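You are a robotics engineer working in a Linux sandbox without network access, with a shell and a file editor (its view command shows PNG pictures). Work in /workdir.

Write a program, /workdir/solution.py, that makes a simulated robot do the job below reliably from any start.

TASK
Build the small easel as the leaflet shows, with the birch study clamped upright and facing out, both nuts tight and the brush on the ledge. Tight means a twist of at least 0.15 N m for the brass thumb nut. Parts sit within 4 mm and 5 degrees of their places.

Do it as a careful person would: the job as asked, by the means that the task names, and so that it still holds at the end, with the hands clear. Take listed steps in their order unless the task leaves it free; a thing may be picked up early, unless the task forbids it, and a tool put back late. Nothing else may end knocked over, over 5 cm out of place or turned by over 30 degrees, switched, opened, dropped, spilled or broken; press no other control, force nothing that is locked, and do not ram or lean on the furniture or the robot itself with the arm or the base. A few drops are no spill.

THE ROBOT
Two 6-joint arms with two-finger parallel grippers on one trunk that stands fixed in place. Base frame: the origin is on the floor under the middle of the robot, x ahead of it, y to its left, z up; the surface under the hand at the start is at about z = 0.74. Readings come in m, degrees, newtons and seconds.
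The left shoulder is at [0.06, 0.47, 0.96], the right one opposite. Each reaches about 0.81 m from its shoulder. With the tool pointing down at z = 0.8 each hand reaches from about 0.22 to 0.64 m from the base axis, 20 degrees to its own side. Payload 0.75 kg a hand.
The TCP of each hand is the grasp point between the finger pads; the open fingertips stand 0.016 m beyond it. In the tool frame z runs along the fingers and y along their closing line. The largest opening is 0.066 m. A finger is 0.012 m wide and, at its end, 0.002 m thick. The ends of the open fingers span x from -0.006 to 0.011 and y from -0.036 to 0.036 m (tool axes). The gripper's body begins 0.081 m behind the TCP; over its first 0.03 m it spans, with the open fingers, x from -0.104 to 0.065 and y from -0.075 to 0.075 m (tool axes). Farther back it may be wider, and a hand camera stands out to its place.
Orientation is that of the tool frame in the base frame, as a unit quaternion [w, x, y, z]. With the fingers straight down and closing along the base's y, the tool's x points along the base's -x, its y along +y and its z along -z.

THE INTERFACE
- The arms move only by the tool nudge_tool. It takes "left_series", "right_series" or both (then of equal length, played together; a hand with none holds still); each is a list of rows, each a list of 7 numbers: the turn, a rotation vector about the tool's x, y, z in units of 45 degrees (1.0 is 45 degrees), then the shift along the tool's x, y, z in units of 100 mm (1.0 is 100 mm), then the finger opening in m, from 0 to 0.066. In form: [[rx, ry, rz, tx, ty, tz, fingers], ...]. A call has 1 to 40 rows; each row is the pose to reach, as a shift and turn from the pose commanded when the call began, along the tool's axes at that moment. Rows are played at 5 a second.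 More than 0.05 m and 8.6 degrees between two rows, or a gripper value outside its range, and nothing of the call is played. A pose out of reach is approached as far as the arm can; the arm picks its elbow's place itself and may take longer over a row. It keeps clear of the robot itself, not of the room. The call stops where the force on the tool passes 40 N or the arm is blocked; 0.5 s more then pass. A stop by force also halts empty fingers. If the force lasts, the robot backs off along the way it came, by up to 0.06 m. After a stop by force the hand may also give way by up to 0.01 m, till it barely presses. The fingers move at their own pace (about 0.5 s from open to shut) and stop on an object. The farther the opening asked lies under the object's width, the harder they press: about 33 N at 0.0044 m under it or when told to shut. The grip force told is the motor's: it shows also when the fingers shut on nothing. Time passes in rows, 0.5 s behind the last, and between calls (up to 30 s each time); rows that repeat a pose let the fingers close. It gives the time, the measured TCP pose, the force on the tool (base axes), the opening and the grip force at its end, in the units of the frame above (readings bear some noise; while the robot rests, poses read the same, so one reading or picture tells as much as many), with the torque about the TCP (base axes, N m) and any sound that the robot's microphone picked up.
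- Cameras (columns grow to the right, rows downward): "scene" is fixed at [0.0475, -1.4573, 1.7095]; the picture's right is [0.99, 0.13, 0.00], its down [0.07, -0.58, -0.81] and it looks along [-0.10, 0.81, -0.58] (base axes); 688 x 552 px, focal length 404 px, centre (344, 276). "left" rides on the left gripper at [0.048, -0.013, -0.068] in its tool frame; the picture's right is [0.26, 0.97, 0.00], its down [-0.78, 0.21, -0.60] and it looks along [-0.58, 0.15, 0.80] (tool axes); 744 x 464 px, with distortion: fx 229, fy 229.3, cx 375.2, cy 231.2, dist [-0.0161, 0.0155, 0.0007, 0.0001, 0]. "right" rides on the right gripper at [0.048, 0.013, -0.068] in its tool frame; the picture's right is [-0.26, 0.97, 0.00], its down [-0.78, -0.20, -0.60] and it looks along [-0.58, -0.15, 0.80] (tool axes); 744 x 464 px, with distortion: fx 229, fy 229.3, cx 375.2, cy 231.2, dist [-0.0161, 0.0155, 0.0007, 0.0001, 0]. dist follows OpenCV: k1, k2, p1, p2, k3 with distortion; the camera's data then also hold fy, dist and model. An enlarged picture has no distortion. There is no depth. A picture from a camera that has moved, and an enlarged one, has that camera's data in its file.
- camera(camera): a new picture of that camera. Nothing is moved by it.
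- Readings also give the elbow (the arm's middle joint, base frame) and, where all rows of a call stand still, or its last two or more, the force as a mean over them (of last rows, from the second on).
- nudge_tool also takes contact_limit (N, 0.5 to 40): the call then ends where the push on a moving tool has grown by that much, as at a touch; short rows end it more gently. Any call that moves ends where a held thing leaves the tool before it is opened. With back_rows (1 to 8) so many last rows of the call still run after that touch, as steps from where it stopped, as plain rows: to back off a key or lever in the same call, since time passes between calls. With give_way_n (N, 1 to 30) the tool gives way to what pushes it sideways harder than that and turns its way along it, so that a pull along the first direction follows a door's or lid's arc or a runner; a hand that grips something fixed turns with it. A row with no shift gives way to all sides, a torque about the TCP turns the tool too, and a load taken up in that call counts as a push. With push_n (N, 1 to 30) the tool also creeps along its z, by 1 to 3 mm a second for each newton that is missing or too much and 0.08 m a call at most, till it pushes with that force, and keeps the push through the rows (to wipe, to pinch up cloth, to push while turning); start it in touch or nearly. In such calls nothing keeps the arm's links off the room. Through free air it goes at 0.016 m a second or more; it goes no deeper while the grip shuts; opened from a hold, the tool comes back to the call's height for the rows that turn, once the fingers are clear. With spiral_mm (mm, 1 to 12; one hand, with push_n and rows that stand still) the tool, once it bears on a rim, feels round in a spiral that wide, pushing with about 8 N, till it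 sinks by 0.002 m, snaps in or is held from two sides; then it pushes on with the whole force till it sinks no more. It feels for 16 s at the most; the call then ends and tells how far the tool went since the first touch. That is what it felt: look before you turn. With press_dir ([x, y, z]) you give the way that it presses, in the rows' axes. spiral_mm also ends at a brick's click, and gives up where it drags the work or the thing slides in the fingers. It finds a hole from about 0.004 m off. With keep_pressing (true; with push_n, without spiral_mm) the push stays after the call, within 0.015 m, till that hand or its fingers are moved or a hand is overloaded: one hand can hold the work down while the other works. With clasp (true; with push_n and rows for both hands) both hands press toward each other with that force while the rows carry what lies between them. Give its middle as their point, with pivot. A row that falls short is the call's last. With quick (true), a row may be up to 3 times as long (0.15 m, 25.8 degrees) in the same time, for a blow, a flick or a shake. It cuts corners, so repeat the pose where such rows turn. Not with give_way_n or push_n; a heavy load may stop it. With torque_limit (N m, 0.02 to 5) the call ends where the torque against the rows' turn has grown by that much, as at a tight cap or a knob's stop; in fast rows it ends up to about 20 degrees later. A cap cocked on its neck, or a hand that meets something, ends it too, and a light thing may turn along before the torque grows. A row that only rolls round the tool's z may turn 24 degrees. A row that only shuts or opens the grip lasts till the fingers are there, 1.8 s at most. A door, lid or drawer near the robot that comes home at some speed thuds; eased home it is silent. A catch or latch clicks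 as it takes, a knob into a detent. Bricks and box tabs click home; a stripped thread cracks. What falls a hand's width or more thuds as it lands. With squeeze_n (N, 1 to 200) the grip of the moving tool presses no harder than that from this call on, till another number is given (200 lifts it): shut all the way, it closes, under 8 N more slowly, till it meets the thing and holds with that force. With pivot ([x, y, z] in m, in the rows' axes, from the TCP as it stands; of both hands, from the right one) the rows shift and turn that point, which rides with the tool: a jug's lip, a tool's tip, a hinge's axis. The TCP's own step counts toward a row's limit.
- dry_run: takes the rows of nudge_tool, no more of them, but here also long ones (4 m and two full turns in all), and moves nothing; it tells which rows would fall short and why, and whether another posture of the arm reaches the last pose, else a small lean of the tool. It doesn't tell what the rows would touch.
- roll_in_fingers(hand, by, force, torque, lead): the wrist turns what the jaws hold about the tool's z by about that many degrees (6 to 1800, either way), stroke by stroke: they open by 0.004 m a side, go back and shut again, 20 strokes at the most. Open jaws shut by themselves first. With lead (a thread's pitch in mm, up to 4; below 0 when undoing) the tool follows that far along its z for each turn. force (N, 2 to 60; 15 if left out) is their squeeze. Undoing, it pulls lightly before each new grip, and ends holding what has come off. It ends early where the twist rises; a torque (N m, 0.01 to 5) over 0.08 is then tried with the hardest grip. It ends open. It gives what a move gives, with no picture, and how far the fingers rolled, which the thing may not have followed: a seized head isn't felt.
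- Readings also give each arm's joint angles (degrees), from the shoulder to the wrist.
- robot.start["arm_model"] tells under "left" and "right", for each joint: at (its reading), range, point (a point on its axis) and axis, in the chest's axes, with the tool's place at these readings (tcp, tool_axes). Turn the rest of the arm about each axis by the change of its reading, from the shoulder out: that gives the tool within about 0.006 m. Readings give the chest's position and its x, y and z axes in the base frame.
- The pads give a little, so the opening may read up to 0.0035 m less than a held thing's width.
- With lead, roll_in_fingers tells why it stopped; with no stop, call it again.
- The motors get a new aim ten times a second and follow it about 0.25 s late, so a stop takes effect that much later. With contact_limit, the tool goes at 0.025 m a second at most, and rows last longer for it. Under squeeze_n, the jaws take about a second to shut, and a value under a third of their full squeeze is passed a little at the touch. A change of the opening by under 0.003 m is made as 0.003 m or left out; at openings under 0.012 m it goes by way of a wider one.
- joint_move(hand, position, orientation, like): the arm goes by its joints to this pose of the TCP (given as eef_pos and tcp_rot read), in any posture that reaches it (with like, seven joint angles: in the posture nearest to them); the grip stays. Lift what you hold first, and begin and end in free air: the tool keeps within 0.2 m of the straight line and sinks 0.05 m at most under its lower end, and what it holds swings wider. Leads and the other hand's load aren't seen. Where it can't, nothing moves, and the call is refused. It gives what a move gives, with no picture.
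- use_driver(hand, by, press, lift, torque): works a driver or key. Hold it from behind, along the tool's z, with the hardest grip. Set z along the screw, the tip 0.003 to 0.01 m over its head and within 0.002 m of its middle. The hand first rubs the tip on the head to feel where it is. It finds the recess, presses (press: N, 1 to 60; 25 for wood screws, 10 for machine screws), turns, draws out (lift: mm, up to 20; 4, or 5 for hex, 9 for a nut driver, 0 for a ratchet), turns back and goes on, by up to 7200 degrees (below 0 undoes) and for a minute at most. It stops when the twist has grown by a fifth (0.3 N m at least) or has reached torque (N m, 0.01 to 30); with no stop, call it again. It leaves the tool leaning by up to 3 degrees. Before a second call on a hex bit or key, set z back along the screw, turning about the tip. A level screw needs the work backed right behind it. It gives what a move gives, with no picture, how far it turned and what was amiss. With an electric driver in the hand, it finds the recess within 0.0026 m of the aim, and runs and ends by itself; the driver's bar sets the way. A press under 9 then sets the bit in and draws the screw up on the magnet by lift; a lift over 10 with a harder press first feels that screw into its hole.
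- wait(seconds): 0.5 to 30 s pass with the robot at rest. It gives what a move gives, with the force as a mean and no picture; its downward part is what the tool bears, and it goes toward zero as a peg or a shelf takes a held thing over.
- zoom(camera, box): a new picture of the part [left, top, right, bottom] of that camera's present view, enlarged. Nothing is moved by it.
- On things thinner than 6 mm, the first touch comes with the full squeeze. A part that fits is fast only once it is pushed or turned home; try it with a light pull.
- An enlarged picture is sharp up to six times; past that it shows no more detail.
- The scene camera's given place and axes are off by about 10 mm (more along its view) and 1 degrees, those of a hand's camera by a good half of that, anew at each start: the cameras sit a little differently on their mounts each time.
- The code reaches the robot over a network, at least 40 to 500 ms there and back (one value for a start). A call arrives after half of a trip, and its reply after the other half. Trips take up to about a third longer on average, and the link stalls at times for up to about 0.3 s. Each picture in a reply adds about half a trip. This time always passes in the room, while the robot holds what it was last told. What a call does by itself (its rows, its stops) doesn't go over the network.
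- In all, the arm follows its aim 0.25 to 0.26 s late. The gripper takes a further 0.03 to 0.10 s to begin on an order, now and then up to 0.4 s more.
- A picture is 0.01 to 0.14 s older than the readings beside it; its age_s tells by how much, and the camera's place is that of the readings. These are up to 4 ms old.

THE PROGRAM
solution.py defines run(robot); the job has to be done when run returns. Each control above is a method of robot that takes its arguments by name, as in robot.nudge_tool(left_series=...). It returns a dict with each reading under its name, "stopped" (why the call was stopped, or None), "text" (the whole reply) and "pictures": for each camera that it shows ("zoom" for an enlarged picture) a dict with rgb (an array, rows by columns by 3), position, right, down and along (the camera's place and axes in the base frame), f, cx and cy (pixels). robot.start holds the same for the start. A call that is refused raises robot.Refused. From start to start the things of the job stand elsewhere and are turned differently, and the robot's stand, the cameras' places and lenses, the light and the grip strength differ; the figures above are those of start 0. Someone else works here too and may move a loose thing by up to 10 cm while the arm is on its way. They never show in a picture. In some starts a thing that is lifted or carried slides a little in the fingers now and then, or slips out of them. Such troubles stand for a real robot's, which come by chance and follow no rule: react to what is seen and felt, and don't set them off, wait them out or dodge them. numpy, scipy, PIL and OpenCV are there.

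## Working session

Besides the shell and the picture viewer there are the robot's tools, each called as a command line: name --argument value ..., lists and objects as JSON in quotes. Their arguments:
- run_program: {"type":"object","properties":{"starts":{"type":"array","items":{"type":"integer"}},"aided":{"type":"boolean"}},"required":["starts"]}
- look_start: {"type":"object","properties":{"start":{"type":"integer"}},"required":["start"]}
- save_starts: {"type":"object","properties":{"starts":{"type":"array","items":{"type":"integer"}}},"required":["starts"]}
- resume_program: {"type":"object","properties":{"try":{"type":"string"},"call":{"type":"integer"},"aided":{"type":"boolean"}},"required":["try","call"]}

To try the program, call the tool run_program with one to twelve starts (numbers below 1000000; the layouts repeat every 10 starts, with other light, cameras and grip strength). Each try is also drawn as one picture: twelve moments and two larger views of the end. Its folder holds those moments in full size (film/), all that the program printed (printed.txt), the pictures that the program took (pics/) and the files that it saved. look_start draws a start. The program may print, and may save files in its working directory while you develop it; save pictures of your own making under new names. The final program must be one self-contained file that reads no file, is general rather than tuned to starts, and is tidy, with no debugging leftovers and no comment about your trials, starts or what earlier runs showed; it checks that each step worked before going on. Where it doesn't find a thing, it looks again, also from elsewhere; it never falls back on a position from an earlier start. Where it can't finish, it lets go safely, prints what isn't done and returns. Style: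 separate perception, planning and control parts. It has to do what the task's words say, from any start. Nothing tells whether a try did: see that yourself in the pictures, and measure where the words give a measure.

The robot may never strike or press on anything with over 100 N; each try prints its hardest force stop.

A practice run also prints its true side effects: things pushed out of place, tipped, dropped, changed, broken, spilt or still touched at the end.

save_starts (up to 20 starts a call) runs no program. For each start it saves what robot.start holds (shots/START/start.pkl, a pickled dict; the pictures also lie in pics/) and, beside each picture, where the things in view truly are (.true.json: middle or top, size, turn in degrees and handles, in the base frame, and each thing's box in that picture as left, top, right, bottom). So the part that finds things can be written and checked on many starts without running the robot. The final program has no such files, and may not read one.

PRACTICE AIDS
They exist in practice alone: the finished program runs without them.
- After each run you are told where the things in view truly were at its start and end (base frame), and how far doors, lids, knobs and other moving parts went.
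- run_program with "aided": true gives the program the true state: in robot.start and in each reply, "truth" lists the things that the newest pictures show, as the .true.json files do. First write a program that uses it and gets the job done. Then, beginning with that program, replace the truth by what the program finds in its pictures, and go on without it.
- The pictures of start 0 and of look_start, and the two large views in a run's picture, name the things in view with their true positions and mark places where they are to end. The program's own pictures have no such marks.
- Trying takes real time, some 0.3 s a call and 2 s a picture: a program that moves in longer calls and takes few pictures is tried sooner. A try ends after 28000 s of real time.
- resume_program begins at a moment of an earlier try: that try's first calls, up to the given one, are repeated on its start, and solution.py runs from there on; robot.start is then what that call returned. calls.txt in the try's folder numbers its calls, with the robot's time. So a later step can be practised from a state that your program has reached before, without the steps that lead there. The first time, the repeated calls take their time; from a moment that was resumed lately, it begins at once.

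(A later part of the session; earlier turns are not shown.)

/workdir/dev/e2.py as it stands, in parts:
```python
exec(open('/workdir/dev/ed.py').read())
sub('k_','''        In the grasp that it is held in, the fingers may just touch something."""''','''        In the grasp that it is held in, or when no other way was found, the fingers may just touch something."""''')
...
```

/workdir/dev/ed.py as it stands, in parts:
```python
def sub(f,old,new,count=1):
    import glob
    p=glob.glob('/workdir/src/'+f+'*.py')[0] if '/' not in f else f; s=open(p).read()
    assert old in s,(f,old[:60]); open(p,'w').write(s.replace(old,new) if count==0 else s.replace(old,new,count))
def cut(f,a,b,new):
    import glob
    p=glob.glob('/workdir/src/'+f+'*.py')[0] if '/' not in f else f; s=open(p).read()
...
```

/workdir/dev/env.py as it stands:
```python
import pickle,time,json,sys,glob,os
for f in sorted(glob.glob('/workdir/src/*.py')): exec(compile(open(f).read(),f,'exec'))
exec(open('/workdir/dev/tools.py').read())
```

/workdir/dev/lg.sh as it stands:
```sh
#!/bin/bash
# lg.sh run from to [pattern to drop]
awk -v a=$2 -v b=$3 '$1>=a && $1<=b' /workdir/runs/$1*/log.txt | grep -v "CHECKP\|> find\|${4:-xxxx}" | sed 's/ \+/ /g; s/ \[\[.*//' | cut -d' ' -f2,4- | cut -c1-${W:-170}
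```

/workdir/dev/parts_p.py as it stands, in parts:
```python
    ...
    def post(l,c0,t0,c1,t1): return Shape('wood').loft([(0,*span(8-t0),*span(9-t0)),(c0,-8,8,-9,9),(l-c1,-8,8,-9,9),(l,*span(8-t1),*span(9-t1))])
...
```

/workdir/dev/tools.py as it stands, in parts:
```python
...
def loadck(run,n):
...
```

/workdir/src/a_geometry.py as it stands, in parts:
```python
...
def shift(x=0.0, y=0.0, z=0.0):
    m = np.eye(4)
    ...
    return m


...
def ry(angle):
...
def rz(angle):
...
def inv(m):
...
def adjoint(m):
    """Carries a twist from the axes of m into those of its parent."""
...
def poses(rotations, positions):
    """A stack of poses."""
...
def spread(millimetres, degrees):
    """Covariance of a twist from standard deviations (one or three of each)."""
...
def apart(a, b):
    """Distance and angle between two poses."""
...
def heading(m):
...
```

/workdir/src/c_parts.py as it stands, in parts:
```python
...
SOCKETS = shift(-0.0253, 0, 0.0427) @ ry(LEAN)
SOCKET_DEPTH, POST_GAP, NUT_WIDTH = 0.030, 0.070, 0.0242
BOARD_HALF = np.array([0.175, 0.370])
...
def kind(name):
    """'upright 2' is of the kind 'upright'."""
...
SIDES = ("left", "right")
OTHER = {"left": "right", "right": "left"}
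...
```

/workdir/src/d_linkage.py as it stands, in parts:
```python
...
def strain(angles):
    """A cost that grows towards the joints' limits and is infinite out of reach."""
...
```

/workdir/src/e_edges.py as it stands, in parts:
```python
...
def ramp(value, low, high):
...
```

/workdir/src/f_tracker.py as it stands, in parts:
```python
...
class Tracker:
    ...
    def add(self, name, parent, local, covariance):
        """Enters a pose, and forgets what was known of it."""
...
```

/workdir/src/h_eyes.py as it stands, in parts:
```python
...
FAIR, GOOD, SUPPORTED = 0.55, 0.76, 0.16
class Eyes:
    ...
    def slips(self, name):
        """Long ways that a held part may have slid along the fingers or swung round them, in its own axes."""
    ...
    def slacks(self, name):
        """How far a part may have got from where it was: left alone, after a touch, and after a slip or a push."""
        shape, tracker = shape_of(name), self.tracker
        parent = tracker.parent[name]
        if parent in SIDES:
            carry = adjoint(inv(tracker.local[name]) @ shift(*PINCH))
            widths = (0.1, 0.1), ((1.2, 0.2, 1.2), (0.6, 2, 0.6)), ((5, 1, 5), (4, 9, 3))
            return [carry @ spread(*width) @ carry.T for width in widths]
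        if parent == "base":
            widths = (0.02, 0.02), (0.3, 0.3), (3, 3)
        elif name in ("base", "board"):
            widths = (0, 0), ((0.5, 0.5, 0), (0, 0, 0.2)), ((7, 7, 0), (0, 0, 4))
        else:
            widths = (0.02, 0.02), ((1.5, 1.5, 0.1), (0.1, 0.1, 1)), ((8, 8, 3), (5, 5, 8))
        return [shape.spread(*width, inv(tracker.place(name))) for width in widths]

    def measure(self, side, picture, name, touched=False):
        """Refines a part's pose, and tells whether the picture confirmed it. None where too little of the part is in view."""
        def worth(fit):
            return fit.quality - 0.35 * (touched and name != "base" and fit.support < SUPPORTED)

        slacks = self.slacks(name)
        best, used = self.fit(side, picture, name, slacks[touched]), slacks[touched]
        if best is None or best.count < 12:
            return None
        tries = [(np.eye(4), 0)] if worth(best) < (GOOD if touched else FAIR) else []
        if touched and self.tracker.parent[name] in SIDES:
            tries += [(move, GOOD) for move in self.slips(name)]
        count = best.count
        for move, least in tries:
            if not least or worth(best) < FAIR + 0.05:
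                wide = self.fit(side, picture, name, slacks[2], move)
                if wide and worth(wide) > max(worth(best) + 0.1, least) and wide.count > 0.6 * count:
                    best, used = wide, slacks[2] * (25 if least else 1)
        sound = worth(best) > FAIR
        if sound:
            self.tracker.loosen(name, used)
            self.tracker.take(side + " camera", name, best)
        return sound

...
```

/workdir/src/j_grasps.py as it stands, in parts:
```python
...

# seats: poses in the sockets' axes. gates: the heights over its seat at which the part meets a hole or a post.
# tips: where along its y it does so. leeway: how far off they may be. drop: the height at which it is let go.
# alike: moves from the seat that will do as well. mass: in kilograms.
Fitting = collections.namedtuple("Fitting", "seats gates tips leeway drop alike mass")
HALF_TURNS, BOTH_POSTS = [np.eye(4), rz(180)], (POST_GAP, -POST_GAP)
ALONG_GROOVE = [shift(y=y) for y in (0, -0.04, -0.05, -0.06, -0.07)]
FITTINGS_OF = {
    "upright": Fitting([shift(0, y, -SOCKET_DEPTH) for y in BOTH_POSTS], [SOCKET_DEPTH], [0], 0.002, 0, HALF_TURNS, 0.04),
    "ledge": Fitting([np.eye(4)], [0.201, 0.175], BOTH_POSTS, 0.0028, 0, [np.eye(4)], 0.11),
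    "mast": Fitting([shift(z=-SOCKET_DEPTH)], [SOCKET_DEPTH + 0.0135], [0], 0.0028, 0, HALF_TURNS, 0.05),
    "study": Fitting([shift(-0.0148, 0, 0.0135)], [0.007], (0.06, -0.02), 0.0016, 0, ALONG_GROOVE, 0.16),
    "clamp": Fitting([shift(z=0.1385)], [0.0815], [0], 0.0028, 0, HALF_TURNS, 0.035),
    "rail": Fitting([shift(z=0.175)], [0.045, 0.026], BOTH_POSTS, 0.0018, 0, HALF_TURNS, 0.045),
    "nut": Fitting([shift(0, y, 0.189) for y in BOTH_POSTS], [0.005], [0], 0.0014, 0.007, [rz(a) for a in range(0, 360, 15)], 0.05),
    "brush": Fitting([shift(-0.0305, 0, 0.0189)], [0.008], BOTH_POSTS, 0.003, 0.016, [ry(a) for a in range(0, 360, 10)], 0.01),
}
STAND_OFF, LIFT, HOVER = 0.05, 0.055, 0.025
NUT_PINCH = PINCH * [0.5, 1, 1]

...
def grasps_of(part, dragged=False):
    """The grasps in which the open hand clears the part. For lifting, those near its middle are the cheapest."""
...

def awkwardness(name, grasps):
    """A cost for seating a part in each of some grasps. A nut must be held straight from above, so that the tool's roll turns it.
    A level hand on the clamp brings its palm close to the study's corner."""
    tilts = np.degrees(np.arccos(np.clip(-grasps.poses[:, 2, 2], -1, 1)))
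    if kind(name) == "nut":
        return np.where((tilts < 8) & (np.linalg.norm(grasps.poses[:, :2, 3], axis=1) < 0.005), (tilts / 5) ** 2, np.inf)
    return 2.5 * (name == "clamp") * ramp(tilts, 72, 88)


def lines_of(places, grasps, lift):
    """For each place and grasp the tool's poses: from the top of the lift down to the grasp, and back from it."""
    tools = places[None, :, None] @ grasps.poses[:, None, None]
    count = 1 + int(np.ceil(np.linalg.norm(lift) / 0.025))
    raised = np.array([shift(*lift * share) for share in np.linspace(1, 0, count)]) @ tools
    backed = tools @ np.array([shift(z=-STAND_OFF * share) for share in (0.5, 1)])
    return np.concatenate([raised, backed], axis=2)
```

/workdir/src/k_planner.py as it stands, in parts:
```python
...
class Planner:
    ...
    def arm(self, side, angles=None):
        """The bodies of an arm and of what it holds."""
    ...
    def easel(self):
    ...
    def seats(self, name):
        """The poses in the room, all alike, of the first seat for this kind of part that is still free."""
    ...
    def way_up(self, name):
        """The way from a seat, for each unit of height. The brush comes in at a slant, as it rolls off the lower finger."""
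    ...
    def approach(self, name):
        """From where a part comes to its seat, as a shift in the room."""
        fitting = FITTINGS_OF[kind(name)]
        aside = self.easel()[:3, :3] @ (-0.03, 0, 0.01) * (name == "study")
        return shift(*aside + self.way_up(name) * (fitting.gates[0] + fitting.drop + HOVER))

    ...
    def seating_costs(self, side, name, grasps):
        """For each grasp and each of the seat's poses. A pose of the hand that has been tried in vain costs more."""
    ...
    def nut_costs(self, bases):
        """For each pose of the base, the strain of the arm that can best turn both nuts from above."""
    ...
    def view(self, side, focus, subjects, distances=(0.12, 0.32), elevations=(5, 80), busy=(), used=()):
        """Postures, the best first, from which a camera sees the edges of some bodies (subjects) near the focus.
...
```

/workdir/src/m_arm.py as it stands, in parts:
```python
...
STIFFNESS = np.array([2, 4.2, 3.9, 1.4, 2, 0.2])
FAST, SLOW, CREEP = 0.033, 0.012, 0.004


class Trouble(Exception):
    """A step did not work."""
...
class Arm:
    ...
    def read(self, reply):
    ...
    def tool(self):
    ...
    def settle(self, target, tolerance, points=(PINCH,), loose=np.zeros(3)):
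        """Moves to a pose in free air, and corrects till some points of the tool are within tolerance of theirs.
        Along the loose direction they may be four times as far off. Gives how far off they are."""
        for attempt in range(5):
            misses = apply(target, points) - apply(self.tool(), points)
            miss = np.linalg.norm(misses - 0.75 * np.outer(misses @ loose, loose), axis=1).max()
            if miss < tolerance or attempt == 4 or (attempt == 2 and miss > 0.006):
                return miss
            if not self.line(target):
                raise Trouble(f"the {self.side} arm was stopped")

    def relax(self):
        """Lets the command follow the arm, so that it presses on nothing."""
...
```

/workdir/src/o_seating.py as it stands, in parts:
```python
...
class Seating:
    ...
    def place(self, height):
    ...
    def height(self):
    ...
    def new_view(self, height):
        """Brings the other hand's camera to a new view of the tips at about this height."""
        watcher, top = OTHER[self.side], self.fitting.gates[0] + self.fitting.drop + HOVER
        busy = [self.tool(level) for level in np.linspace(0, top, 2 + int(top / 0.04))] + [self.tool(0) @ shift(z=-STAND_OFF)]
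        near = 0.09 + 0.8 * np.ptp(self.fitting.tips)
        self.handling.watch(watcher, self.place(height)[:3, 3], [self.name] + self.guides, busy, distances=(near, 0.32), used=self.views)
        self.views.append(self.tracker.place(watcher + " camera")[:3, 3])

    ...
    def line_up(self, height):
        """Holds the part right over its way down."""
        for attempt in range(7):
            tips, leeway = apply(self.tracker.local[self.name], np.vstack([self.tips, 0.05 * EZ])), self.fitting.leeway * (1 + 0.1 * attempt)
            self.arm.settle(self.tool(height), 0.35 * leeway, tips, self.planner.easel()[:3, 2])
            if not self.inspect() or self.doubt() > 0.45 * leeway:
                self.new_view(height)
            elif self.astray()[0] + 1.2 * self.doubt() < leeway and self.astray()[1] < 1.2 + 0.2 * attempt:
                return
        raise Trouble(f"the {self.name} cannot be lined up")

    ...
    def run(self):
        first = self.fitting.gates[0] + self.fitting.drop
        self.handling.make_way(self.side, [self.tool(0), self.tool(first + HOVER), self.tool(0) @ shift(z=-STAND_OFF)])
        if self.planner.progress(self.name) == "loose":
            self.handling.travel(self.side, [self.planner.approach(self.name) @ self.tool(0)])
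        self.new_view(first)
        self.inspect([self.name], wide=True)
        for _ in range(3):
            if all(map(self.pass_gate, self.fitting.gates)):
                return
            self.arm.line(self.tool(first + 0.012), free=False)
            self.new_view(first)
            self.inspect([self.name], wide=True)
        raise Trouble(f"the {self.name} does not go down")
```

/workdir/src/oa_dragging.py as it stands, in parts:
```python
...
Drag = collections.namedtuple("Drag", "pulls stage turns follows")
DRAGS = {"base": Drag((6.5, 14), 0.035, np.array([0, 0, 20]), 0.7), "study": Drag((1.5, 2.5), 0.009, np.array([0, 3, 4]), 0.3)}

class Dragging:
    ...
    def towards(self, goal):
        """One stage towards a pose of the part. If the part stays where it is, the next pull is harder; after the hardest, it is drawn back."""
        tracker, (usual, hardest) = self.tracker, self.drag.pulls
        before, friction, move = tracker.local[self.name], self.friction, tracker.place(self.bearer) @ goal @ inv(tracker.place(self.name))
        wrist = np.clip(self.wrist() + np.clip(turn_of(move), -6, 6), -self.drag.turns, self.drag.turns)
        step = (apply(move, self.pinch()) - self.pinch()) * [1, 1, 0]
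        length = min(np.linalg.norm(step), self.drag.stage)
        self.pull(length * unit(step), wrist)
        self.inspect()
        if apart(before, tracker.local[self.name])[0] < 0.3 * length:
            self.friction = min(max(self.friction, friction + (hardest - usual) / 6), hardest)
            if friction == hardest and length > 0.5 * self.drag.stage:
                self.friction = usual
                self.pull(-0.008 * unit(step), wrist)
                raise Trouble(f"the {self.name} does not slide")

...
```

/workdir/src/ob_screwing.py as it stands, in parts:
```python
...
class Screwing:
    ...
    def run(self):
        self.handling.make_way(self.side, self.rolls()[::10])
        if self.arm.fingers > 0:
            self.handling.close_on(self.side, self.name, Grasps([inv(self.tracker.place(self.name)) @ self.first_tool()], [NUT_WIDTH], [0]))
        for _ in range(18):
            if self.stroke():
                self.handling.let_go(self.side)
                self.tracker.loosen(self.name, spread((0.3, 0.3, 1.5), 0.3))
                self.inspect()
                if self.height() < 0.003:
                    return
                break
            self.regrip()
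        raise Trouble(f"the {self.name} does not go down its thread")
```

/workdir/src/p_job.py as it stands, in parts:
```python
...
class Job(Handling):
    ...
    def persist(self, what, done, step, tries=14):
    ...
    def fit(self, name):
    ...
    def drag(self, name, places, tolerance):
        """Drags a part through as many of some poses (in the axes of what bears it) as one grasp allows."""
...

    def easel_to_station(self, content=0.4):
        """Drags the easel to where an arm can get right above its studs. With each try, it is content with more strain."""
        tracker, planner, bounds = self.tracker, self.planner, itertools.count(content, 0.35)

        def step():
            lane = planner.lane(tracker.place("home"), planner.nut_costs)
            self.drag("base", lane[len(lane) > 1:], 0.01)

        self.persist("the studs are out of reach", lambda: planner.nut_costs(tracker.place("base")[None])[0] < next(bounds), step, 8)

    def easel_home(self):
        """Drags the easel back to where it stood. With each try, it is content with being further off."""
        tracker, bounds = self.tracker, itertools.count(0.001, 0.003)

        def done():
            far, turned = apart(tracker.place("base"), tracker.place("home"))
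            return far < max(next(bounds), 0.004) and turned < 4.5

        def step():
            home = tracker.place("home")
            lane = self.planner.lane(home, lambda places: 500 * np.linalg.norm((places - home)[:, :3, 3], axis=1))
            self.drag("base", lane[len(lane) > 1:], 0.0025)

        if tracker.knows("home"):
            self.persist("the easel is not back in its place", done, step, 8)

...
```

```bash
cd /workdir && cat dev/ed.py && cat > dev/e60.py <<'E'
exec(open('/workdir/dev/ed.py').read())
# study slide
sub('p_','rz(2.5)','rz(1.1)')
sub('oa_','Drag((1.5, 2.5)','Drag((1.5, 3.5)')
sub('oa_','''        if apart(before, tracker.local[self.name])[0] < 0.3 * length:
''','''        went = apart(before, tracker.local[self.name])[0]
        if went < 0.3 * length:
''')
sub('oa_','if friction == hardest and length > 0.5 * self.drag.stage:','if friction == hardest and went < 0.15 * length and length > 0.5 * self.drag.stage:')
# nut height
sub('ob_','self.height() < 0.003:','self.height() < 0.0036:')
# posts, wide fits
sub('h_','''        if parent == "base":
            widths = (0.02, 0.02), (0.3, 0.3), (3, 3)
''','''        if parent == "base" and kind(name) in ("upright", "mast"):
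            carry = adjoint(shift(z=0.02))
            return [carry @ spread(*width) @ carry.T for width in ((0.02, 0.02), (0.3, 0.3), ((0.3, 0.3, 3), 2))]
        if parent == "base":
            widths = (0.02, 0.02), (0.3, 0.3), (3, 3)
''')
cut('h_','    def measure(self','        sound = worth','''    def measure(self, side, picture, name, touched=False):
        """Refines a part's pose, and tells whether the picture confirmed it. None where too little of the part is in view.
        A poor fit widens the search, but not on a mere glimpse of the base, whose edges are easily taken for those of the ledge."""
        def worth(fit):
            return fit.quality - 0.35 * (touched and name != "base" and fit.support < SUPPORTED)

        slacks = self.slacks(name)
        best, used = self.fit(side, picture, name, slacks[touched]), slacks[touched]
        if best is None or best.count < 12:
            return None
        count, tries = best.count, []
        if worth(best) < (GOOD if touched else FAIR) and (name != "base" or count > 110):
            tries.append((np.eye(4), 0 if touched else FAIR + 0.1, False))
        if touched and self.tracker.parent[name] in SIDES:
            tries += [(move, GOOD, True) for move in self.slips(name)]
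        for move, least, slipped in tries:
            if not slipped or worth(best) < FAIR + 0.05:
                wide = self.fit(side, picture, name, slacks[2], move)
                if wide and worth(wide) > max(worth(best) + 0.1, least) and wide.count > 0.6 * count:
                    best, used = wide, slacks[2] * (25 if slipped else 1)
''')
# blocked arm
sub('m_','''        Along the loose direction they may be four times as far off. Gives how far off they are."""''','''        Along the loose direction they may be four times as far off. Gives how far off they are. It does not keep pressing on an obstacle."""''')
sub('m_','''            if miss < tolerance or attempt == 4 or (attempt == 2 and miss > 0.006):
                return miss
''','''            if attempt > 1 and miss > BLOCKED:
                self.relax()
            if miss < tolerance or attempt == 4 or attempt > 1 and miss > BLOCKED:
                return miss
''')
sub('m_','FAST, SLOW, CREEP = 0.033, 0.012, 0.004\n','FAST, SLOW, CREEP = 0.033, 0.012, 0.004\nBLOCKED = 0.007\n')
sub('o_','''            self.arm.settle(self.tool(height), 0.35 * leeway, tips, self.planner.easel()[:3, 2])
''','''            if self.arm.settle(self.tool(height), 0.35 * leeway, tips, self.planner.easel()[:3, 2]) > BLOCKED:
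                raise Trouble(f"something holds the {self.name} back")
''')
E
python dev/e60.py && sed -n '/def measure/,/return sound/p' src/h_*.py | tail -12; W=150 dev/lg.sh 032_start56 560 900 "see\|move\|grip\| = \|watch\|park\|visit\|let_go\|reach_for\|\* drag" | head -40; ls runs/032_start56/ck* | tr '\n' ' ' | sed 's/runs.032_start56.//g'
```

```text
def sub(f,old,new,count=1):
    import glob
    p=glob.glob('/workdir/src/'+f+'*.py')[0] if '/' not in f else f; s=open(p).read()
    assert old in s,(f,old[:60]); open(p,'w').write(s.replace(old,new) if count==0 else s.replace(old,new,count))
def cut(f,a,b,new):
    import glob
    p=glob.glob('/workdir/src/'+f+'*.py')[0] if '/' not in f else f; s=open(p).read()
    i=s.index(a); j=s.index(b,i+1) if b else len(s); open(p,'w').write(s[:i]+new+s[j:])
        if touched and self.tracker.parent[name] in SIDES:
            tries += [(move, GOOD, True) for move in self.slips(name)]
        for move, least, slipped in tries:
            if not slipped or worth(best) < FAIR + 0.05:
                wide = self.fit(side, picture, name, slacks[2], move)
                if wide and worth(wide) > max(worth(best) + 0.1, least) and wide.count > 0.6 * count:
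                    best, used = wide, slacks[2] * (25 if slipped else 1)
        sound = worth(best) > FAIR
        if sound:
            self.tracker.loosen(name, used)
            self.tracker.take(side + " camera", name, best)
        return sound
582 PLAN drag base 7 [right,pinch[-72. 107. 13.] z[ 0.8 0. -0.6] y[0. 1. 0.],7] [ 447.4 -269.5 750.3]
605 PLAN drag base 1 [right,pinch[-72. 107. 13.] z[ 0.8 0. -0.6] y[0. 1. 0.],1] [ 447.4 -269.6 750.3]
619 PLAN drag base 1 [right,pinch[-72. 107. 13.] z[ 0.8 0. -0.6] y[0. 1. 0.],1] [ 447.4 -269.6 750.3]
634 STEP 13
634 PLAN nut 1 [left,pinch[1.3 0.8 8. ] z[ 0. 0. -1.] y[ 0.5 -0.9 0. ],lay 0.7] [-47. 50. 67. 0. 63. -33.]
643 PLAN nut 1 [left,pinch[1.2 0.7 8.4] z[-0. 0. -1.] y[ 0.5 -0.9 -0. ],lay 6.3] [ -50. 66. 34. 0. 79. -132.]
643 > lay left nut 1 lay 6.3
653 PLAN nut 1 [right,pinch[ 1.4 0. 10.2] z[-0.1 0. -1. ] y[ 0. -1. -0.],seat 4.1] [33. 29. 60. 5. 93. -0.]
664 PLAN nut 1 [right,pinch[0. 0.2 9.7] z[-0.2 0. -1. ] y[ 0. -1. -0.],lay 2.7] [ 8. 51. 65. 11. 63. -89.]
664 > lay right nut 1 lay 2.7
673 PLAN nut 1 [right,pinch[1.1 0. 7.8] z[-0.1 0. -1. ] y[ 0. -1. -0.],seat 2.5] [33. 29. 61. 5. 92. -0.]
684 PLAN nut 1 [right,pinch[-1.1 -0. 4.8] z[-0.2 -0. -1. ] y[-0. -1. 0.],lay 3.6] [ 8. 53. 63. 11. 60. -64.]
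684 > lay right nut 1 lay 3.6
693 PLAN nut 1 [right,pinch[1.1 0. 7.8] z[-0.1 0. -1. ] y[ 0. -1. -0.],seat 2.6] [32. 29. 61. 5. 92. -0.]
703 PLAN nut 1 [right,pinch[-0.9 0. 6.6] z[-0.2 -0. -1. ] y[ 0. -1. 0.],lay 3.0] [44. 48. 71. 2. 50. -6.]
703 > lay right nut 1 lay 3.0
712 PLAN nut 1 [right,pinch[ 1. -0.6 7.8] z[-0.1 0.1 -1. ] y[-0.5 -0.9 -0. ],seat 2.6] [33. 29. 61. 5. 92. -0.]
723 PLAN nut 1 [right,pinch[-0.8 0.6 6.2] z[-0.1 0.1 -1. ] y[-0.5 -0.9 -0. ],lay 3.0] [ 9. 49. 70. 9. 55. -52.]
723 > lay right nut 1 lay 3.0
732 PLAN nut 1 [right,pinch[1.1 0. 7.8] z[-0.1 0. -1. ] y[ 0. -1. -0.],seat 2.5] [32. 28. 61. 5. 92. -0.]
741 PLAN nut 1 [right,pinch[-1.5 0. 6. ] z[-0.2 -0. -1. ] y[-0. -1. 0.],lay 3.1] [ 8. 52. 64. 10. 58. -52.]
741 > lay right nut 1 lay 3.1
750 PLAN nut 1 [right,pinch[1.1 0.2 7.8] z[-0.1 -0. -1. ] y[ 0.2 -1. -0. ],seat 2.6] [33. 28. 61. 5. 92. 5.]
759 PLAN nut 1 [right,pinch[-0.4 0.1 6.8] z[-0.2 -0. -1. ] y[ 0.2 -1. -0. ],lay 2.9] [ 9. 52. 63. 9. 58. -54.]
759 > lay right nut 1 lay 2.9
768 PLAN nut 1 [right,pinch[1.1 0.4 7.8] z[-0.1 -0. -1. ] y[ 0.3 -0.9 -0. ],seat 2.6] [32. 28. 61. 6. 92. -5.]
777 PLAN nut 1 [right,pinch[-0.4 0. 5.5] z[-0.2 -0.1 -1. ] y[ 0.3 -0.9 -0. ],lay 3.2] [45. 52. 63. -9. 59. 57.]
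777 > lay right nut 1 lay 3.2
786 PLAN nut 1 [right,pinch[1.1 0.4 7.8] z[-0.1 -0. -1. ] y[ 0.3 -0.9 -0. ],seat 2.5] [32. 28. 61. 6. 92. -5.]
795 PLAN nut 1 [right,pinch[-0.6 -0.1 7.5] z[-0.2 -0.1 -1. ] y[ 0.3 -0.9 -0. ],lay 2.8] [ 48. 52. 64. -10. 62. 79.]
795 > lay right nut 1 lay 2.8
804 TROUBLE the nut 1 is not tight
806 PLAN drag base 36 [right,pinch[-72. 107. 13.] z[ 0.5 0. -0.9] y[0. 1. 0.],28] [562. -26.6 750.8]
856 PLAN drag base 8 [left,pinch[-60. 107. 13.] z[ 0.8 0. -0.6] y[ 0. -1. 0.],8] [562. -26.7 750.8]
892 END base room [560.4 -27.9 773.6] -1.4
892 END board room [545. -25.5 759.5] -0.5
892 END ledge base [523.8 -26.7 806.7] -1.3
892 END mast base [556.2 -27.9 886.7] 0.4
892 END upright 1 base [555.6 42.1 877.4] -1.8
892 END upright 2 base [552. -97.2 876.9] 1.4
ck0000.pkl ck0030.pkl ck0040.pkl ck0080.pkl ck0090.pkl ck0105.pkl ck0128.pkl ck0137.pkl ck0153.pkl ck0193.pkl ck0202.pkl ck0227.pkl ck0237.pkl ck0255.pkl ck0257.pkl ck0278.pkl ck0303.pkl ck0325.pkl ck0352.pkl ck0376.pkl ck0401.pkl ck0426.pkl ck0437.pkl ck0440.pkl ck0443.pkl ck0452.pkl ck0461.pkl ck0485.pkl ck0494.pkl ck0511.pkl ck0540.pkl ck0582.pkl ck0605.pkl ck0619.pkl ck0634.pkl ck0643.pkl ck0653.pkl ck0664.pkl ck0673.pkl ck0684.pkl ck0693.pkl ck0703.pkl ck0712.pkl ck0723.pkl ck0732.pkl ck0741.pkl ck0750.pkl ck0759.pkl ck0768.pkl ck0777.pkl ck0786.pkl ck0795.pkl ck0804.pkl ck0806.pkl ck0856.pkl ck0892.pkl 
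```

```bash
cd /workdir && grep -n "HOVER" src/*.py | cut -c1-170; cat > dev/e61.py <<'E'
exec(open('/workdir/dev/ed.py').read())
cut('j_','# seats: poses','NUT_PINCH =','''# seats: poses in the sockets' axes. gates: the heights over its seat at which the part meets a hole or a post.
# tips: where along its y it does so. leeway: how far off they may be. drop: the height at which it is let go.
# top: the height at which it is brought in. alike: moves from the seat that will do as well. mass: in kilograms.
Fitting = collections.namedtuple("Fitting", "seats gates tips leeway drop top alike mass")
HALF_TURNS, BOTH_POSTS = [np.eye(4), rz(180)], (POST_GAP, -POST_GAP)
ALONG_GROOVE = [shift(y=y) for y in (0, -0.04, -0.05, -0.06, -0.07)]
FITTINGS_OF = {
    "upright": Fitting([shift(0, y, -SOCKET_DEPTH) for y in BOTH_POSTS], [SOCKET_DEPTH], [0], 0.002, 0, 0.055, HALF_TURNS, 0.04),
    "ledge": Fitting([np.eye(4)], [0.201, 0.175], BOTH_POSTS, 0.0028, 0, 0.226, [np.eye(4)], 0.11),
    "mast": Fitting([shift(z=-SOCKET_DEPTH)], [SOCKET_DEPTH + 0.0135], [0], 0.0028, 0, 0.0685, HALF_TURNS, 0.05),
    "study": Fitting([shift(-0.0148, 0, 0.0135)], [0.007], (0.06, -0.02), 0.0016, 0, 0.032, ALONG_GROOVE, 0.16),
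    "clamp": Fitting([shift(z=0.1385)], [0.0815], [0], 0.0028, 0, 0.1065, HALF_TURNS, 0.035),
    "rail": Fitting([shift(z=0.175)], [0.045, 0.026], BOTH_POSTS, 0.0018, 0, 0.07, HALF_TURNS, 0.045),
    "nut": Fitting([shift(0, y, 0.189) for y in BOTH_POSTS], [0.005], [0], 0.0014, 0.007, 0.03, [rz(a) for a in range(0, 360, 15)], 0.05),
    "brush": Fitting([shift(-0.0305, 0, 0.0189)], [0.008], BOTH_POSTS, 0.003, 0.016, 0.049, [ry(a) for a in range(0, 360, 10)], 0.01),
}
STAND_OFF, LIFT = 0.05, 0.055
''')
cut('j_','def awkwardness','\n\n\n# ====' if False else 'def lines_of','''def awkwardness(name, grasps):
    """A cost for seating a part in each of some grasps. A nut must be held from above, so that the tool's roll turns it.
    A level hand on the clamp, and a hand that holds the rail from below, come close to the study's corner."""
    tilts = np.degrees(np.arccos(np.clip(-grasps.poses[:, 2, 2], -1, 1)))
    if kind(name) == "nut":
        return np.where((tilts < 12) & (np.linalg.norm(grasps.poses[:, :2, 3], axis=1) < 0.005), (tilts / 5) ** 2, np.inf)
    return 2.5 * ramp(tilts, *{"clamp": (72, 88), "rail": (95, 115)}.get(name, (180, 181)))


''')
sub('j_','''    count = 1 + int(np.ceil(np.linalg.norm(lift) / 0.025))
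''','''    count = 1 + int(np.ceil(np.linalg.norm(lift) / 0.025))
    back = np.clip(np.linalg.norm(lift) or STAND_OFF, STAND_OFF / 2, STAND_OFF)
''')
sub('j_','shift(z=-STAND_OFF * share) for share in (0.5, 1)','shift(z=-back * share) for share in (0.5, 1)')
sub('k_','''        fitting = FITTINGS_OF[kind(name)]
        aside = self.easel()[:3, :3] @ (-0.03, 0, 0.01) * (name == "study")
        return shift(*aside + self.way_up(name) * (fitting.gates[0] + fitting.drop + HOVER))''','''        aside = self.easel()[:3, :3] @ (-0.03, 0, 0.01) * (name == "study")
        return shift(*aside + self.way_up(name) * FITTINGS_OF[kind(name)].top)''')
sub('o_','watcher, top = OTHER[self.side], self.fitting.gates[0] + self.fitting.drop + HOVER','watcher, top = OTHER[self.side], self.fitting.top')
sub('o_','self.tool(first + HOVER)','self.tool(self.fitting.top)')
E
python dev/e61.py; grep -n "HOVER" src/*.py dev/hooks.py dev/mock.py | cut -c1-170
cat > dev/t53.py <<'E'
exec(open('/workdir/dev/env.py').read())
np.set_printoptions(precision=2,suppress=True,linewidth=200)
T=loadck('032_start56',653); P=Planner(T)
base=T.place('base'); print('base',base[:3,3]*1e3,heading(base),'rel board',(inv(T.place('board'))@base)[:3,3]*1e3,BOARD_HALF)
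g=grasps_of('nut'); tilt=np.degrees(np.arccos(np.clip(-g.poses[:,2,2],-1,1)))
for dx in (0,-.006,-.012,-.018):
  for dy in (0,-.012,.012):
    T.local['base']=shift(dx,dy)@base
    out=[]
    for taken in (0,1):
        if taken: T.add('nut 2','base',SOCKETS@FITTINGS_OF['nut'].seats[0],np.zeros((6,6)))
        else: T.add('nut 2','room',shift(.4,.3,.76),np.zeros((6,6)))
        c=P.seating_costs('right','nut 1',g).min(axis=1); out+=[c[tilt<1].min(),c.min()]
    print(dx,dy,P.nut_costs(T.place('base')[None]),np.array(out))
E
python dev/t53.py
```

```text
src/j_grasps.py:21:STAND_OFF, LIFT, HOVER = 0.05, 0.055, 0.025
src/k_planner.py:114:        return shift(*aside + self.way_up(name) * (fitting.gates[0] + fitting.drop + HOVER))
src/o_seating.py:46:        watcher, top = OTHER[self.side], self.fitting.gates[0] + self.fitting.drop + HOVER
src/o_seating.py:90:        self.handling.make_way(self.side, [self.tool(0), self.tool(first + HOVER), self.tool(0) @ shift(z=-STAND_OFF)])
base [ 452.65 -262.59  751.14] 3.3108876767707307 rel board [ -92.73 -238.74    0.11] [0.17 0.37]
0 0 [1.45] [0.65 0.65 0.05 0.05]
0 -0.012 [0.94] [0.42 0.42 0.04 0.04]
0 0.012 [2.37] [1.06 1.06 0.06 0.06]
-0.006 0 [1.01] [0.45 0.45 0.03 0.03]
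-0.006 -0.012 [0.67] [0.3  0.3  0.03 0.03]
-0.006 0.012 [1.61] [0.72 0.72 0.04 0.04]
-0.012 0 [0.72] [0.32 0.32 0.02 0.02]
-0.012 -0.012 [0.51] [0.23 0.23 0.02 0.02]
-0.012 0.012 [1.12] [0.5  0.5  0.03 0.03]
-0.018 0 [0.53] [0.24 0.24 0.01 0.01]
-0.018 -0.012 [0.4] [0.18 0.18 0.01 0.01]
-0.018 0.012 [0.79] [0.35 0.35 0.02 0.02]
```

```bash
cd /workdir && sed -n 1,75p src/c_*.py | cut -c1-200
```

```text
LEAN = 10.9
SOCKETS = shift(-0.0253, 0, 0.0427) @ ry(LEAN)
SOCKET_DEPTH, POST_GAP, NUT_WIDTH = 0.030, 0.070, 0.0242
BOARD_HALF = np.array([0.175, 0.370])
TABLE_TOP, BOARD_THICKNESS = 0.740, 0.011
BOARD_TOP = TABLE_TOP + BOARD_THICKNESS
IN_FRONT = shift(0.49, 0, BOARD_TOP)
BOARD_FROM_BASE, HOLDER, RESTS = shift(-0.017), shift(0.135, -0.255), shift(-0.145)
STANDS = {"study": [HOLDER], "brush": [RESTS @ shift(z=0.014), RESTS @ shift(z=0.014) @ rz(180)]}
POSTS_ACROSS = (-70, 0, 70)


def base_shape():
    shape = Shape("wood")
    for y in (107, -107):
        shape.box(span(92.3), span(12, y), (3, 29), radius=1.3, ends=(False, True)).box(span(80), span(4, y), (0, 3), edges=False)
    shape.box(span(17), span(95), (-35, 0), frame=SOCKETS).box((61, 84.5), span(96), (6.8, 24.8), ends=(False, True))
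    for y in POSTS_ACROSS:
        shape.rim(rectangle(0, y, 8.35, 9.4), 0, 1, SOCKETS)
    return shape.done()


def post_shape(material, length, chamfer, inset):
    sections = [(0, inset), (chamfer, 0), (length - 5, 0), (length, 3)]
    return Shape(material).loft([(z, *span(8 - less), *span(9 - less)) for z, less in sections])


def ledge_shape():
    shape = Shape("wood").box((-42.8, 15.1), span(105), (0, 13.5))
    for x in ((-42.8, -39.6), (-24.9, -21.9)):
        shape.box(x, span(105), (11.5, 20.5), ends=(False, True))
    for y in POSTS_ACROSS:
        shape.rim(rectangle(0, y, 8.8, 9.8), 13.5, 1).rim(rectangle(0, y, 8.8, 9.8), 0, -1)
    return shape.done()


def study_shape():
    picture = rectangle(0, 0, 56.15, 83.6)
    return Shape("any").box(span(6), span(90), (0, 125)).rim(picture, 0, 1, shift(-0.006, 0, 0.0625) @ ry(-90)).done()


def clamp_shape():
    shape = Shape("wood").box(span(28), span(25), (0, 18.6))
    for frame in (np.eye(4), rz(180)):
        shape.loft([(-6.4, 26, 28, -25, 25), (2, 19.5, 28, -25, 25)], frame, ends=(True, False))
    return shape.rim(rectangle(0, 0, 8.55, 9.6), 18.6, 1).rim(rectangle(0, 0, 8.55, 9.6), 0, -1).done()


def rail_shape():
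    shape = Shape("wood").box(span(15), span(90), (0, 14))
    for z, up in ((14, 1), (0, -1)):
        shape.rim(rectangle(0, 0, 8.8, 9.8), z, up).rim(circle(4.5, 16, 70), z, up).rim(circle(4.5, 16, -70), z, up)
    return shape.done()


def nut_shape():
    shape = Shape("brass", 0.8).rod([(5.9, 12.65), (15.4, 12.65)], slack=0.3).rod([(0, 7.6), (6.8, 7.6)])
    shape.rod([(15, 10), (16, 10)], edges=False)
    shape.rim(circle(11.55, 32), 16, 1, hole=False, bevel=1).rim(circle(12.4, 32), 5.9, -1, hole=False, slack=0.55)
    return shape.rim(circle(3.35, 12), 16, 1, bevel=2).rim(circle(7.55, 20), 0, -1, hole=False).rim(circle(3.35, 12), 0, -1, bevel=2).done()


def brush_shape():
    """Only the painted handle has edges: its sides, the ball at its butt, and the ring where the paint ends."""
    along, handle = rx(-90), [(-82, 2.9), (-76, 3.5), (-60, 4.55), (-40, 5.3), (20, 5.3), (37, 5.1)]
    shape = Shape("teal").rod(handle, along, slack=0.25).rod([(37.7, 5.3), (60, 5.3), (85, 4.5)], along, edges=False)
    for roll, side in itertools.product(range(0, 180, 30), (1, -1)):
        shape.line(ry(roll), (-1, -82.2, 0), (1, -82.2, 0), EX, EY, 2.9, side, 0.4)
    for roll in range(0, 360, 20):
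        shape.line(ry(roll), (-1, 37, 5.1), (1, 37, 5.1), EZ, unit(0.1 * EY - EZ), slack=0.5)
    return shape.rod([(-85, 1), (-82, 1)], along, edges=False).done()


def with_fittings(shape):
    """Adds the study's holder and the brush's rests, which stand on the board."""
```

```bash
cd /workdir && cat > dev/e62.py <<'E'
exec(open('/workdir/dev/ed.py').read())
cut('p_','    def easel_to_station','    def easel_home','''    def easel_to_station(self, content=0.4):
        """Drags the easel to where an arm can get right above its studs, or as near as the board allows.
        With each try, it is content with more strain."""
        tracker, planner, bounds = self.tracker, self.planner, itertools.count(content, 0.35)

        def done():
            cost = planner.nut_costs(tracker.place("base")[None])[0]
            return cost < next(bounds) or cost < 5 and len(planner.lane(tracker.place("home"), planner.nut_costs)) < 3

        def step():
            lane = planner.lane(tracker.place("home"), planner.nut_costs)
            self.drag("base", lane[len(lane) > 1:], 0.006)

        self.persist("the studs are out of reach", done, step, 8)

''')
E
python dev/e62.py; time python dev/t28.py 0167 "rail" 2>&1 | tail -30 | cut -c1-200; grep -h "PLAN rail" runs/032_start5*/log.txt | grep seat | cut -c12-130
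```

```text
layout 0 (0.507, -0.12) []
  rail: left picks at [ 0.  25.   7.5] az -1 pitch 90 q [-34  37  93   0  50 -33]
      hand over cost 1.3 az -75 pitch 51 q [-62  10  99 -13  34   9] [ 0.287 -0.023  0.998] 1.3s
         to [  0.  -25.    7.5]
      seat cost 0.0 az 90 pitch 0 q [14 39 90 99 79 62] [ 0.516 -0.12   0.972] 0.1s
layout 1 (0.457, -0.07) ['nut 2']
  rail: left picks at [ 0.  25.   7.5] az -6 pitch 90 q [-33  23 121   0  36 -27]
      hand over cost 1.3 az -48 pitch 48 q [-71  11  88  22  43 -14] [ 0.296 -0.042  1.048] 1.6s
         to [  0.  -25.    7.5]
      seat cost 0.0 az 90 pitch 0 q [ 22  34  99 105  74  56] [ 0.466 -0.07   0.972] 0.1s
layout 6 (0.557, -0.02) []
  rail: left picks at [  0.  -25.    7.5] az 177 pitch 90 q [-14  44  79   0  57 -11]
      hand over cost 1.4 az -32 pitch 46 q [-65  -8 115  37  39 -14] [0.318 0.095 1.036] 0.3s
         to [ 0.  25.   7.5]
      seat cost 0.0 az 90 pitch -0 q [ 23  53  62 100  69  75] [ 0.566 -0.02   0.972] 0.0s
layout 7 (0.457, -0.07) []
  rail: left picks at [ 0.  25.   7.5] az -1 pitch 90 q [-32  27 112   0  41 -31]
      hand over cost 1.3 az -48 pitch 48 q [-71  11  88  22  43 -14] [ 0.296 -0.042  1.048] 1.6s
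         to [  0.  -25.    7.5]
      seat cost 0.0 az 90 pitch 0 q [ 22  34  99 105  74  56] [ 0.466 -0.07   0.972] 0.1s
PLAN rail [right,pinch[  0.2 -49.9   8.6] z[-0.   0.9  0.4] y[1. 0. 0.],seat 0.1] [ 13.  48.  90. 116.  95.  51.]
PLAN rail [left,pinch[-0.  50.1  9. ] z[ 0. -1.  0.] y[1. 0. 0.],seat 0.2] [ -35.   54.   57. -106.   57.  106.]
PLAN rail [right,pinch[ 0.1 49.5  7. ] z[-0.  -0.9  0.3] y[1. 0. 0.],seat 0.1] [  20.   42.  102.  121.   92. -136.]
PLAN rail [right,pinch[ -0.1 -24.4   6.6] z[ 0.   0.9 -0.3] y[-1.  0. -0.],seat 0.0] [ 21.  41.  70.  75.  70. -94.]
PLAN rail [right,pinch[ 0.2 24.7  6.3] z[ 0.  -1.  -0.2] y[ 1.  0. -0.],seat 0.0] [  26.   43.   72.   90.   66. -102.]
PLAN rail [right,pinch[ -0.  -25.2   7.7] z[-0.   0.9 -0.3] y[-1. -0. -0.],seat 0.0] [ 26.  43.  64.  76.  67. -91.]
PLAN rail [right,pinch[ -0.  -25.    7.3] z[-0.   0.9 -0.3] y[ 1. -0. -0.],seat 0.0] [16. 25. 98. 80. 69. 72.]
PLAN rail [right,pinch[ -0.1 -47.9   6.6] z[ 0.  1. -0.] y[-1.  0.  0.],seat 0.2] [  20.   54.   57.   96.   73. -101.]
PLAN rail [right,pinch[ -0.6 -23.7   6.6] z[ 0.   1.  -0.2] y[-1. -0. -0.],seat 0.1] [  21.   31.   95.   94.   68. -11
PLAN rail [right,pinch[ -0.2 -24.2   7.8] z[ 0.   0.9 -0.3] y[-1.  0. -0.],seat 0.0] [ 27.  40.  70.  77.  64. -92.]
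PLAN rail [right,pinch[ 0.1 24.4  8. ] z[ 0.  -0.9 -0.3] y[-1. -0. -0.],seat 0.0] [22. 30. 90. 81. 66. 77.]
real	0m5.674s
user	0m5.248s
sys	0m0.562s
```

```bash
cd /workdir && for s in 50 51 52 53 55 57 58 59; do echo "== $s"; awk '/STEP 17/{f=1} f' runs/032_start$s/log.txt | grep "brush offs\|= *brush\|see.*brush" | tail -4 | sed 's/ \+/ /g' | cut -c1-170; done
```

```text
== 50
1037 1690 see 1037 left base 0.93/161 brush 0.86/107
1038 1690 see 1038 right base 1.00/82 brush 0.59/132
1038 1690 = brush [ 1.7 -0.8 0. ] [ 0.2 -0. 0.2]
1041 1701 = brush [ 1.7 -0.8 0. ] [ 0.2 -0. 0.2]
== 51
 930 1870 see 930 left base 0.98/58 brush 0.59/151
 931 1870 see 931 right base 0.98/79 brush 0.58/134
 931 1870 = brush [ 1.6 -0.2 0.4] [ 0.5 -0. 0.1]
 934 1886 = brush [ 1.6 -0.2 0.4] [ 0.5 -0. 0.1]
== 52
1064 1838 see 1064 left base 0.95/43 brush 0.76/112
1065 1838 see 1065 right base 0.92/80 brush 0.55/128
1065 1838 = brush [ 1.6 -2.9 -0.2] [ 0.4 -0. 0.1]
1068 1849 = brush [ 1.6 -2.9 -0.2] [ 0.4 -0. 0.1]
== 53
1096 2349 see 1096 right base 0.75/76 brush 0.84/74
1098 2354 see 1098 right base 0.73/30 brush 0.73/102
1098 2354 = brush [1.5 3.8 0.4] [ 0.3 -0. -0.1]
1101 2369 = brush [1.5 3.8 0.4] [ 0.3 -0. -0.1]
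== 55
 839 1730 see 839 left base 0.79/91 brush 0.76/84
 840 1730 see 840 right brush 0.65/125
 840 1730 = brush [ 1.8 -2.2 -0.2] [ 0.3 -0.1 -0.4]
 843 1743 = brush [ 1.8 -2.2 -0.2] [ 0.3 -0.1 -0.4]
== 57
 860 1586 * brush offs [-0.8 -0.3 13. -0.7 -0.3 12.9] turn [ 0.1 0.2 -0. ] doubt 0.48 pinch [-0.1 -0.8 -3.3] z [ 0.1 0.7 -57.3]
 864 1592 see 864 left base 0.95/54 brush 0.92/80
 865 1592 = brush [ 0.6 -0.9 -0.7] [ 0.1 -0. -0.4]
 868 1604 = brush [ 0.6 -0.9 -0.7] [ 0.1 -0. -0.4]
== 58
1016 1821 see 1016 left base 0.58/176 brush 0.84/81
1017 1821 see 1017 right BAD-brush 0.53/133
1017 1821 = brush [1.5 0.9 0.5] [ 0.4 -0. 0.1]
1020 1834 = brush [1.5 0.9 0.5] [ 0.4 -0. 0.1]
== 59
 983 1649 see 983 left base 0.94/55 brush 0.67/154
 984 1649 see 984 right BAD-base 0.42/71 BAD-brush 0.46/131
 984 1649 = brush [ 0.7 -1.6 0.4] [ 0.5 -0. -0.3]
 987 1662 = brush [ 0.7 -1.6 0.4] [ 0.5 -0. -0.3]
```

```bash
cd /workdir && python - <<'E'
exec(open('/workdir/dev/ed.py').read())
sub('j_','[0.008], BOTH_POSTS, 0.003, 0.016','[0.008], BOTH_POSTS, 0.002, 0.016')
E
cat dev/build.py; cat dev/t31.py; python dev/build.py give; python -m pyflakes solution.py 2>&1 | head -3; python dev/t31.py 032_start54 base 977 979 1031 | cut -c1-200; python dev/t28.py 06 "ledge,study,clamp,drag" 2>&1 | tail -32 | cut -c1-150
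```

```text
"""build.py [final] [until=N] [resume=runs/X/ckN.pkl] [exp=file]"""
import sys,glob,base64,zlib
a=dict(x.split('=') if '=' in x else (x,1) for x in sys.argv[1:])
s=''.join(open(f).read() for f in sorted(glob.glob('/workdir/src/*.py')))
if 'final' not in a:
    s+='\nUNTIL=%s; KEEP=True\nRESUME=%r\n'%(a.get('until',99),base64.b64encode(zlib.compress(open(a['resume'],'rb').read())).decode() if 'resume' in a else '')
    s+='GIVE=%r\n'%('give' in a)+open('/workdir/dev/hooks.py').read()
    if 'exp' in a: s+=open(a['exp']).read()
compile(s,'solution.py','exec'); open('/workdir/solution.py','w').write(s.rstrip()+'\n'); print(len(s.split('\n')),'lines')
exec(open('dev/env.py').read())
run,name=sys.argv[1:3]; ims=[]
for n in map(int,sys.argv[3:]):
    side,pic,T=loadview(run,n); E=offline_eyes(T,pic); sl=E.slacks(name)
    fs=[E.fit(side,pic,name,s) for s in sl[1:]]
    print(n,side,' | '.join('%.2f/%d s%.2f %s'%(f.quality,f.count,f.support,to_twist(inv(T.belief(side+' camera',name)[0])@f.place)*U) for f in fs if f))
    if fs[0]: ims.append(overlay(pic,[(fs[0].outline,fs[0].agree)],str(n)))
sheet(ims,"pics/m.png",3 if len(ims)>4 else 2,.75 if len(ims)>4 else 1.1)
2970 lines
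python3.13: No module named pyflakes
977 right 0.35/80 s0.36 [-0.35  0.   -0.15 -0.01  0.02  0.04] | 0.59/56 s0.12 [23.16  0.88  0.13 -0.   -0.01  0.25]
979 right 0.00/56 s0.01 [ 0.03 -0.    0.01 -0.   -0.    0.  ] | 0.68/51 s0.69 [15.59 -0.06  0.06 -0.   -0.   -0.09]
1031 left 0.24/422 s0.01 [-3.87  5.49 -0.53 -0.04  0.18 -1.37] | 0.90/336 s0.55 [-29.46   6.13  -0.25  -0.1   -0.01  -0.25]
layout 0 (0.507, -0.12) []
  ledge: right picks at [-13.85   0.     7.5 ] az -179 pitch 90 q [ 19  33 101   0  46  18]
      hand over cost 3.9 az 42 pitch 30 q [ 68  -1  99 -43  34 -18] [ 0.329 -0.027  1.115] 0.4s
         to [-13.85  70.     7.5 ]
      seat cost 2.0 az -93 pitch 15 q [ -37   62   68 -100   55  117] [ 0.47  -0.12   0.806] 0.2s
  study: right picks at [  0. -30.  70.] az 90 pitch 70 q [ -1  52  52  21  77 -95]
      seat cost 1.9 az 117 pitch 67 q [ 21  33  77  24  74 -74] [ 0.482 -0.19   0.871] 0.7s
   slide -0.07 ('right', array([1.55]), array([  0. , -83.5,  50. ]), 'az 90 pitch 0 q [  -2   48  101   88   91 -137]')
  clamp: right picks at [0. 0. 9.] az 23 pitch 45 q [  -5   33  116  118   22 -140]
      seat cost 0.6 az -0 pitch 56 q [ 46  28  78 -30  54  60] [ 0.509 -0.12   0.936] 0.0s
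  lane 24 [-0.06  -0.228] [0.2] 0.1s
   nut q [array([24., 25., 68.,  4., 98., 24.])]
   grasp 8 ('right', np.int64(8), array([2.729]), array([-72., 107.,  13.]), 'az 0 pitch 50 q [ 62  51  74 -51  47  96]', 'az 0 pitch 50 q [ 52  25 13
layout 6 (0.557, -0.02) []
  ledge: right picks at [-13.85   0.     7.5 ] az 158 pitch 90 q [  27   46   75    0   59 -131]
      hand over cost 3.1 az 63 pitch 47 q [ 53  20  85  13  33 116] [0.395 0.02  0.993] 0.4s
         to [-13.85  35.     7.5 ]
      seat cost 1.5 az -94 pitch 22 q [-29  61  63 -83  58 105] [ 0.52  -0.02   0.806] 0.1s
  study: right picks at [  0. -30. 112.] az 77 pitch 39 q [   1   58   45   53   71 -100]
      seat cost 3.6 az 86 pitch 41 q [ 23  37  73  53  57 -82] [ 0.532 -0.08   0.871] 0.3s
   slide -0.06 ('right', array([1.6]), array([  0. , -83.5,  65. ]), 'az 90 pitch 0 q [  11   53   84   98   82 -126]')
  clamp: right picks at [0. 0. 9.] az 75 pitch 75 q [  6  25 116  24  36 -89]
      hand over cost 5.5 az 84 pitch 63 q [60 16 89 14 51 58] [ 0.283 -0.001  0.964] 0.1s
         to [0. 0. 9.]
      seat cost 3.8 az -90 pitch -0 q [ -29   62   50 -102   63  -76] [ 0.559 -0.02   0.936] 0.1s
  lane 32 [-0.114 -0.246] [0.887] 0.0s
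   nut q [array([ 32.,  33.,  54.,   6., 102.,  33.])]
   grasp 11 ('right', np.int64(10), array([1.383]), array([ -72., -107.,   13.]), 'az 0 pitch 60 q [  47   41   91  -41   34 -101]', 'az 0 pitch 60 q 
```

```bash
cd /workdir && cat > dev/lint.py <<'E'
"""undefined globals, unused top-level names and methods, long lines"""
import dis,builtins,types,ast,glob,re,collections
s=''.join(open(f).read() for f in sorted(glob.glob('/workdir/src/*.py')))
code=compile(s,'s','exec'); env={}; exec(code,env)
def walk(c):
    for i in dis.get_instructions(c):
        if i.opname=='LOAD_GLOBAL' and i.argval not in env and not hasattr(builtins,i.argval): print('UNDEFINED',i.argval,c.co_name)
    for k in c.co_consts:
        if isinstance(k,types.CodeType): walk(k)
walk(code)
words=collections.Counter(re.findall(r'\w+',s)); tree=ast.parse(s)
for n in ast.walk(tree):
    if isinstance(n,(ast.FunctionDef,ast.ClassDef)) and words[n.name]<2 and not n.name.startswith('__'): print('unused',n.name)
for k in env:
    if words[k]<2 and not k.startswith('__'): print('unused name',k)
defined={n.name for n in ast.walk(tree) if isinstance(n,ast.FunctionDef)}|{n.attr for n in ast.walk(tree) if isinstance(n,ast.Attribute) and isinstance(n.ctx,ast.Store)}
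for n in ast.walk(tree):
    if isinstance(n,ast.Attribute) and isinstance(n.value,ast.Name) and n.value.id in('self','tracker','planner','arm','eyes') and n.attr not in defined and not n.attr.isupper(): print('attr?',n.value.id,n.attr,n.lineno)
for f in ast.walk(tree):
    if isinstance(f,ast.FunctionDef):
        st={n.id for n in ast.walk(f) if isinstance(n,ast.Name) and isinstance(n.ctx,ast.Store)}; ld={n.id for n in ast.walk(f) if isinstance(n,ast.Name) and isinstance(n.ctx,ast.Load)}
        for v in st-ld-{'_'}: print('unused local',f.name,v)
print('lines',s.count('\n'),'longest',max(map(len,s.split('\n'))))
E
python dev/lint.py
```

```text
lines 2846 longest 146
```

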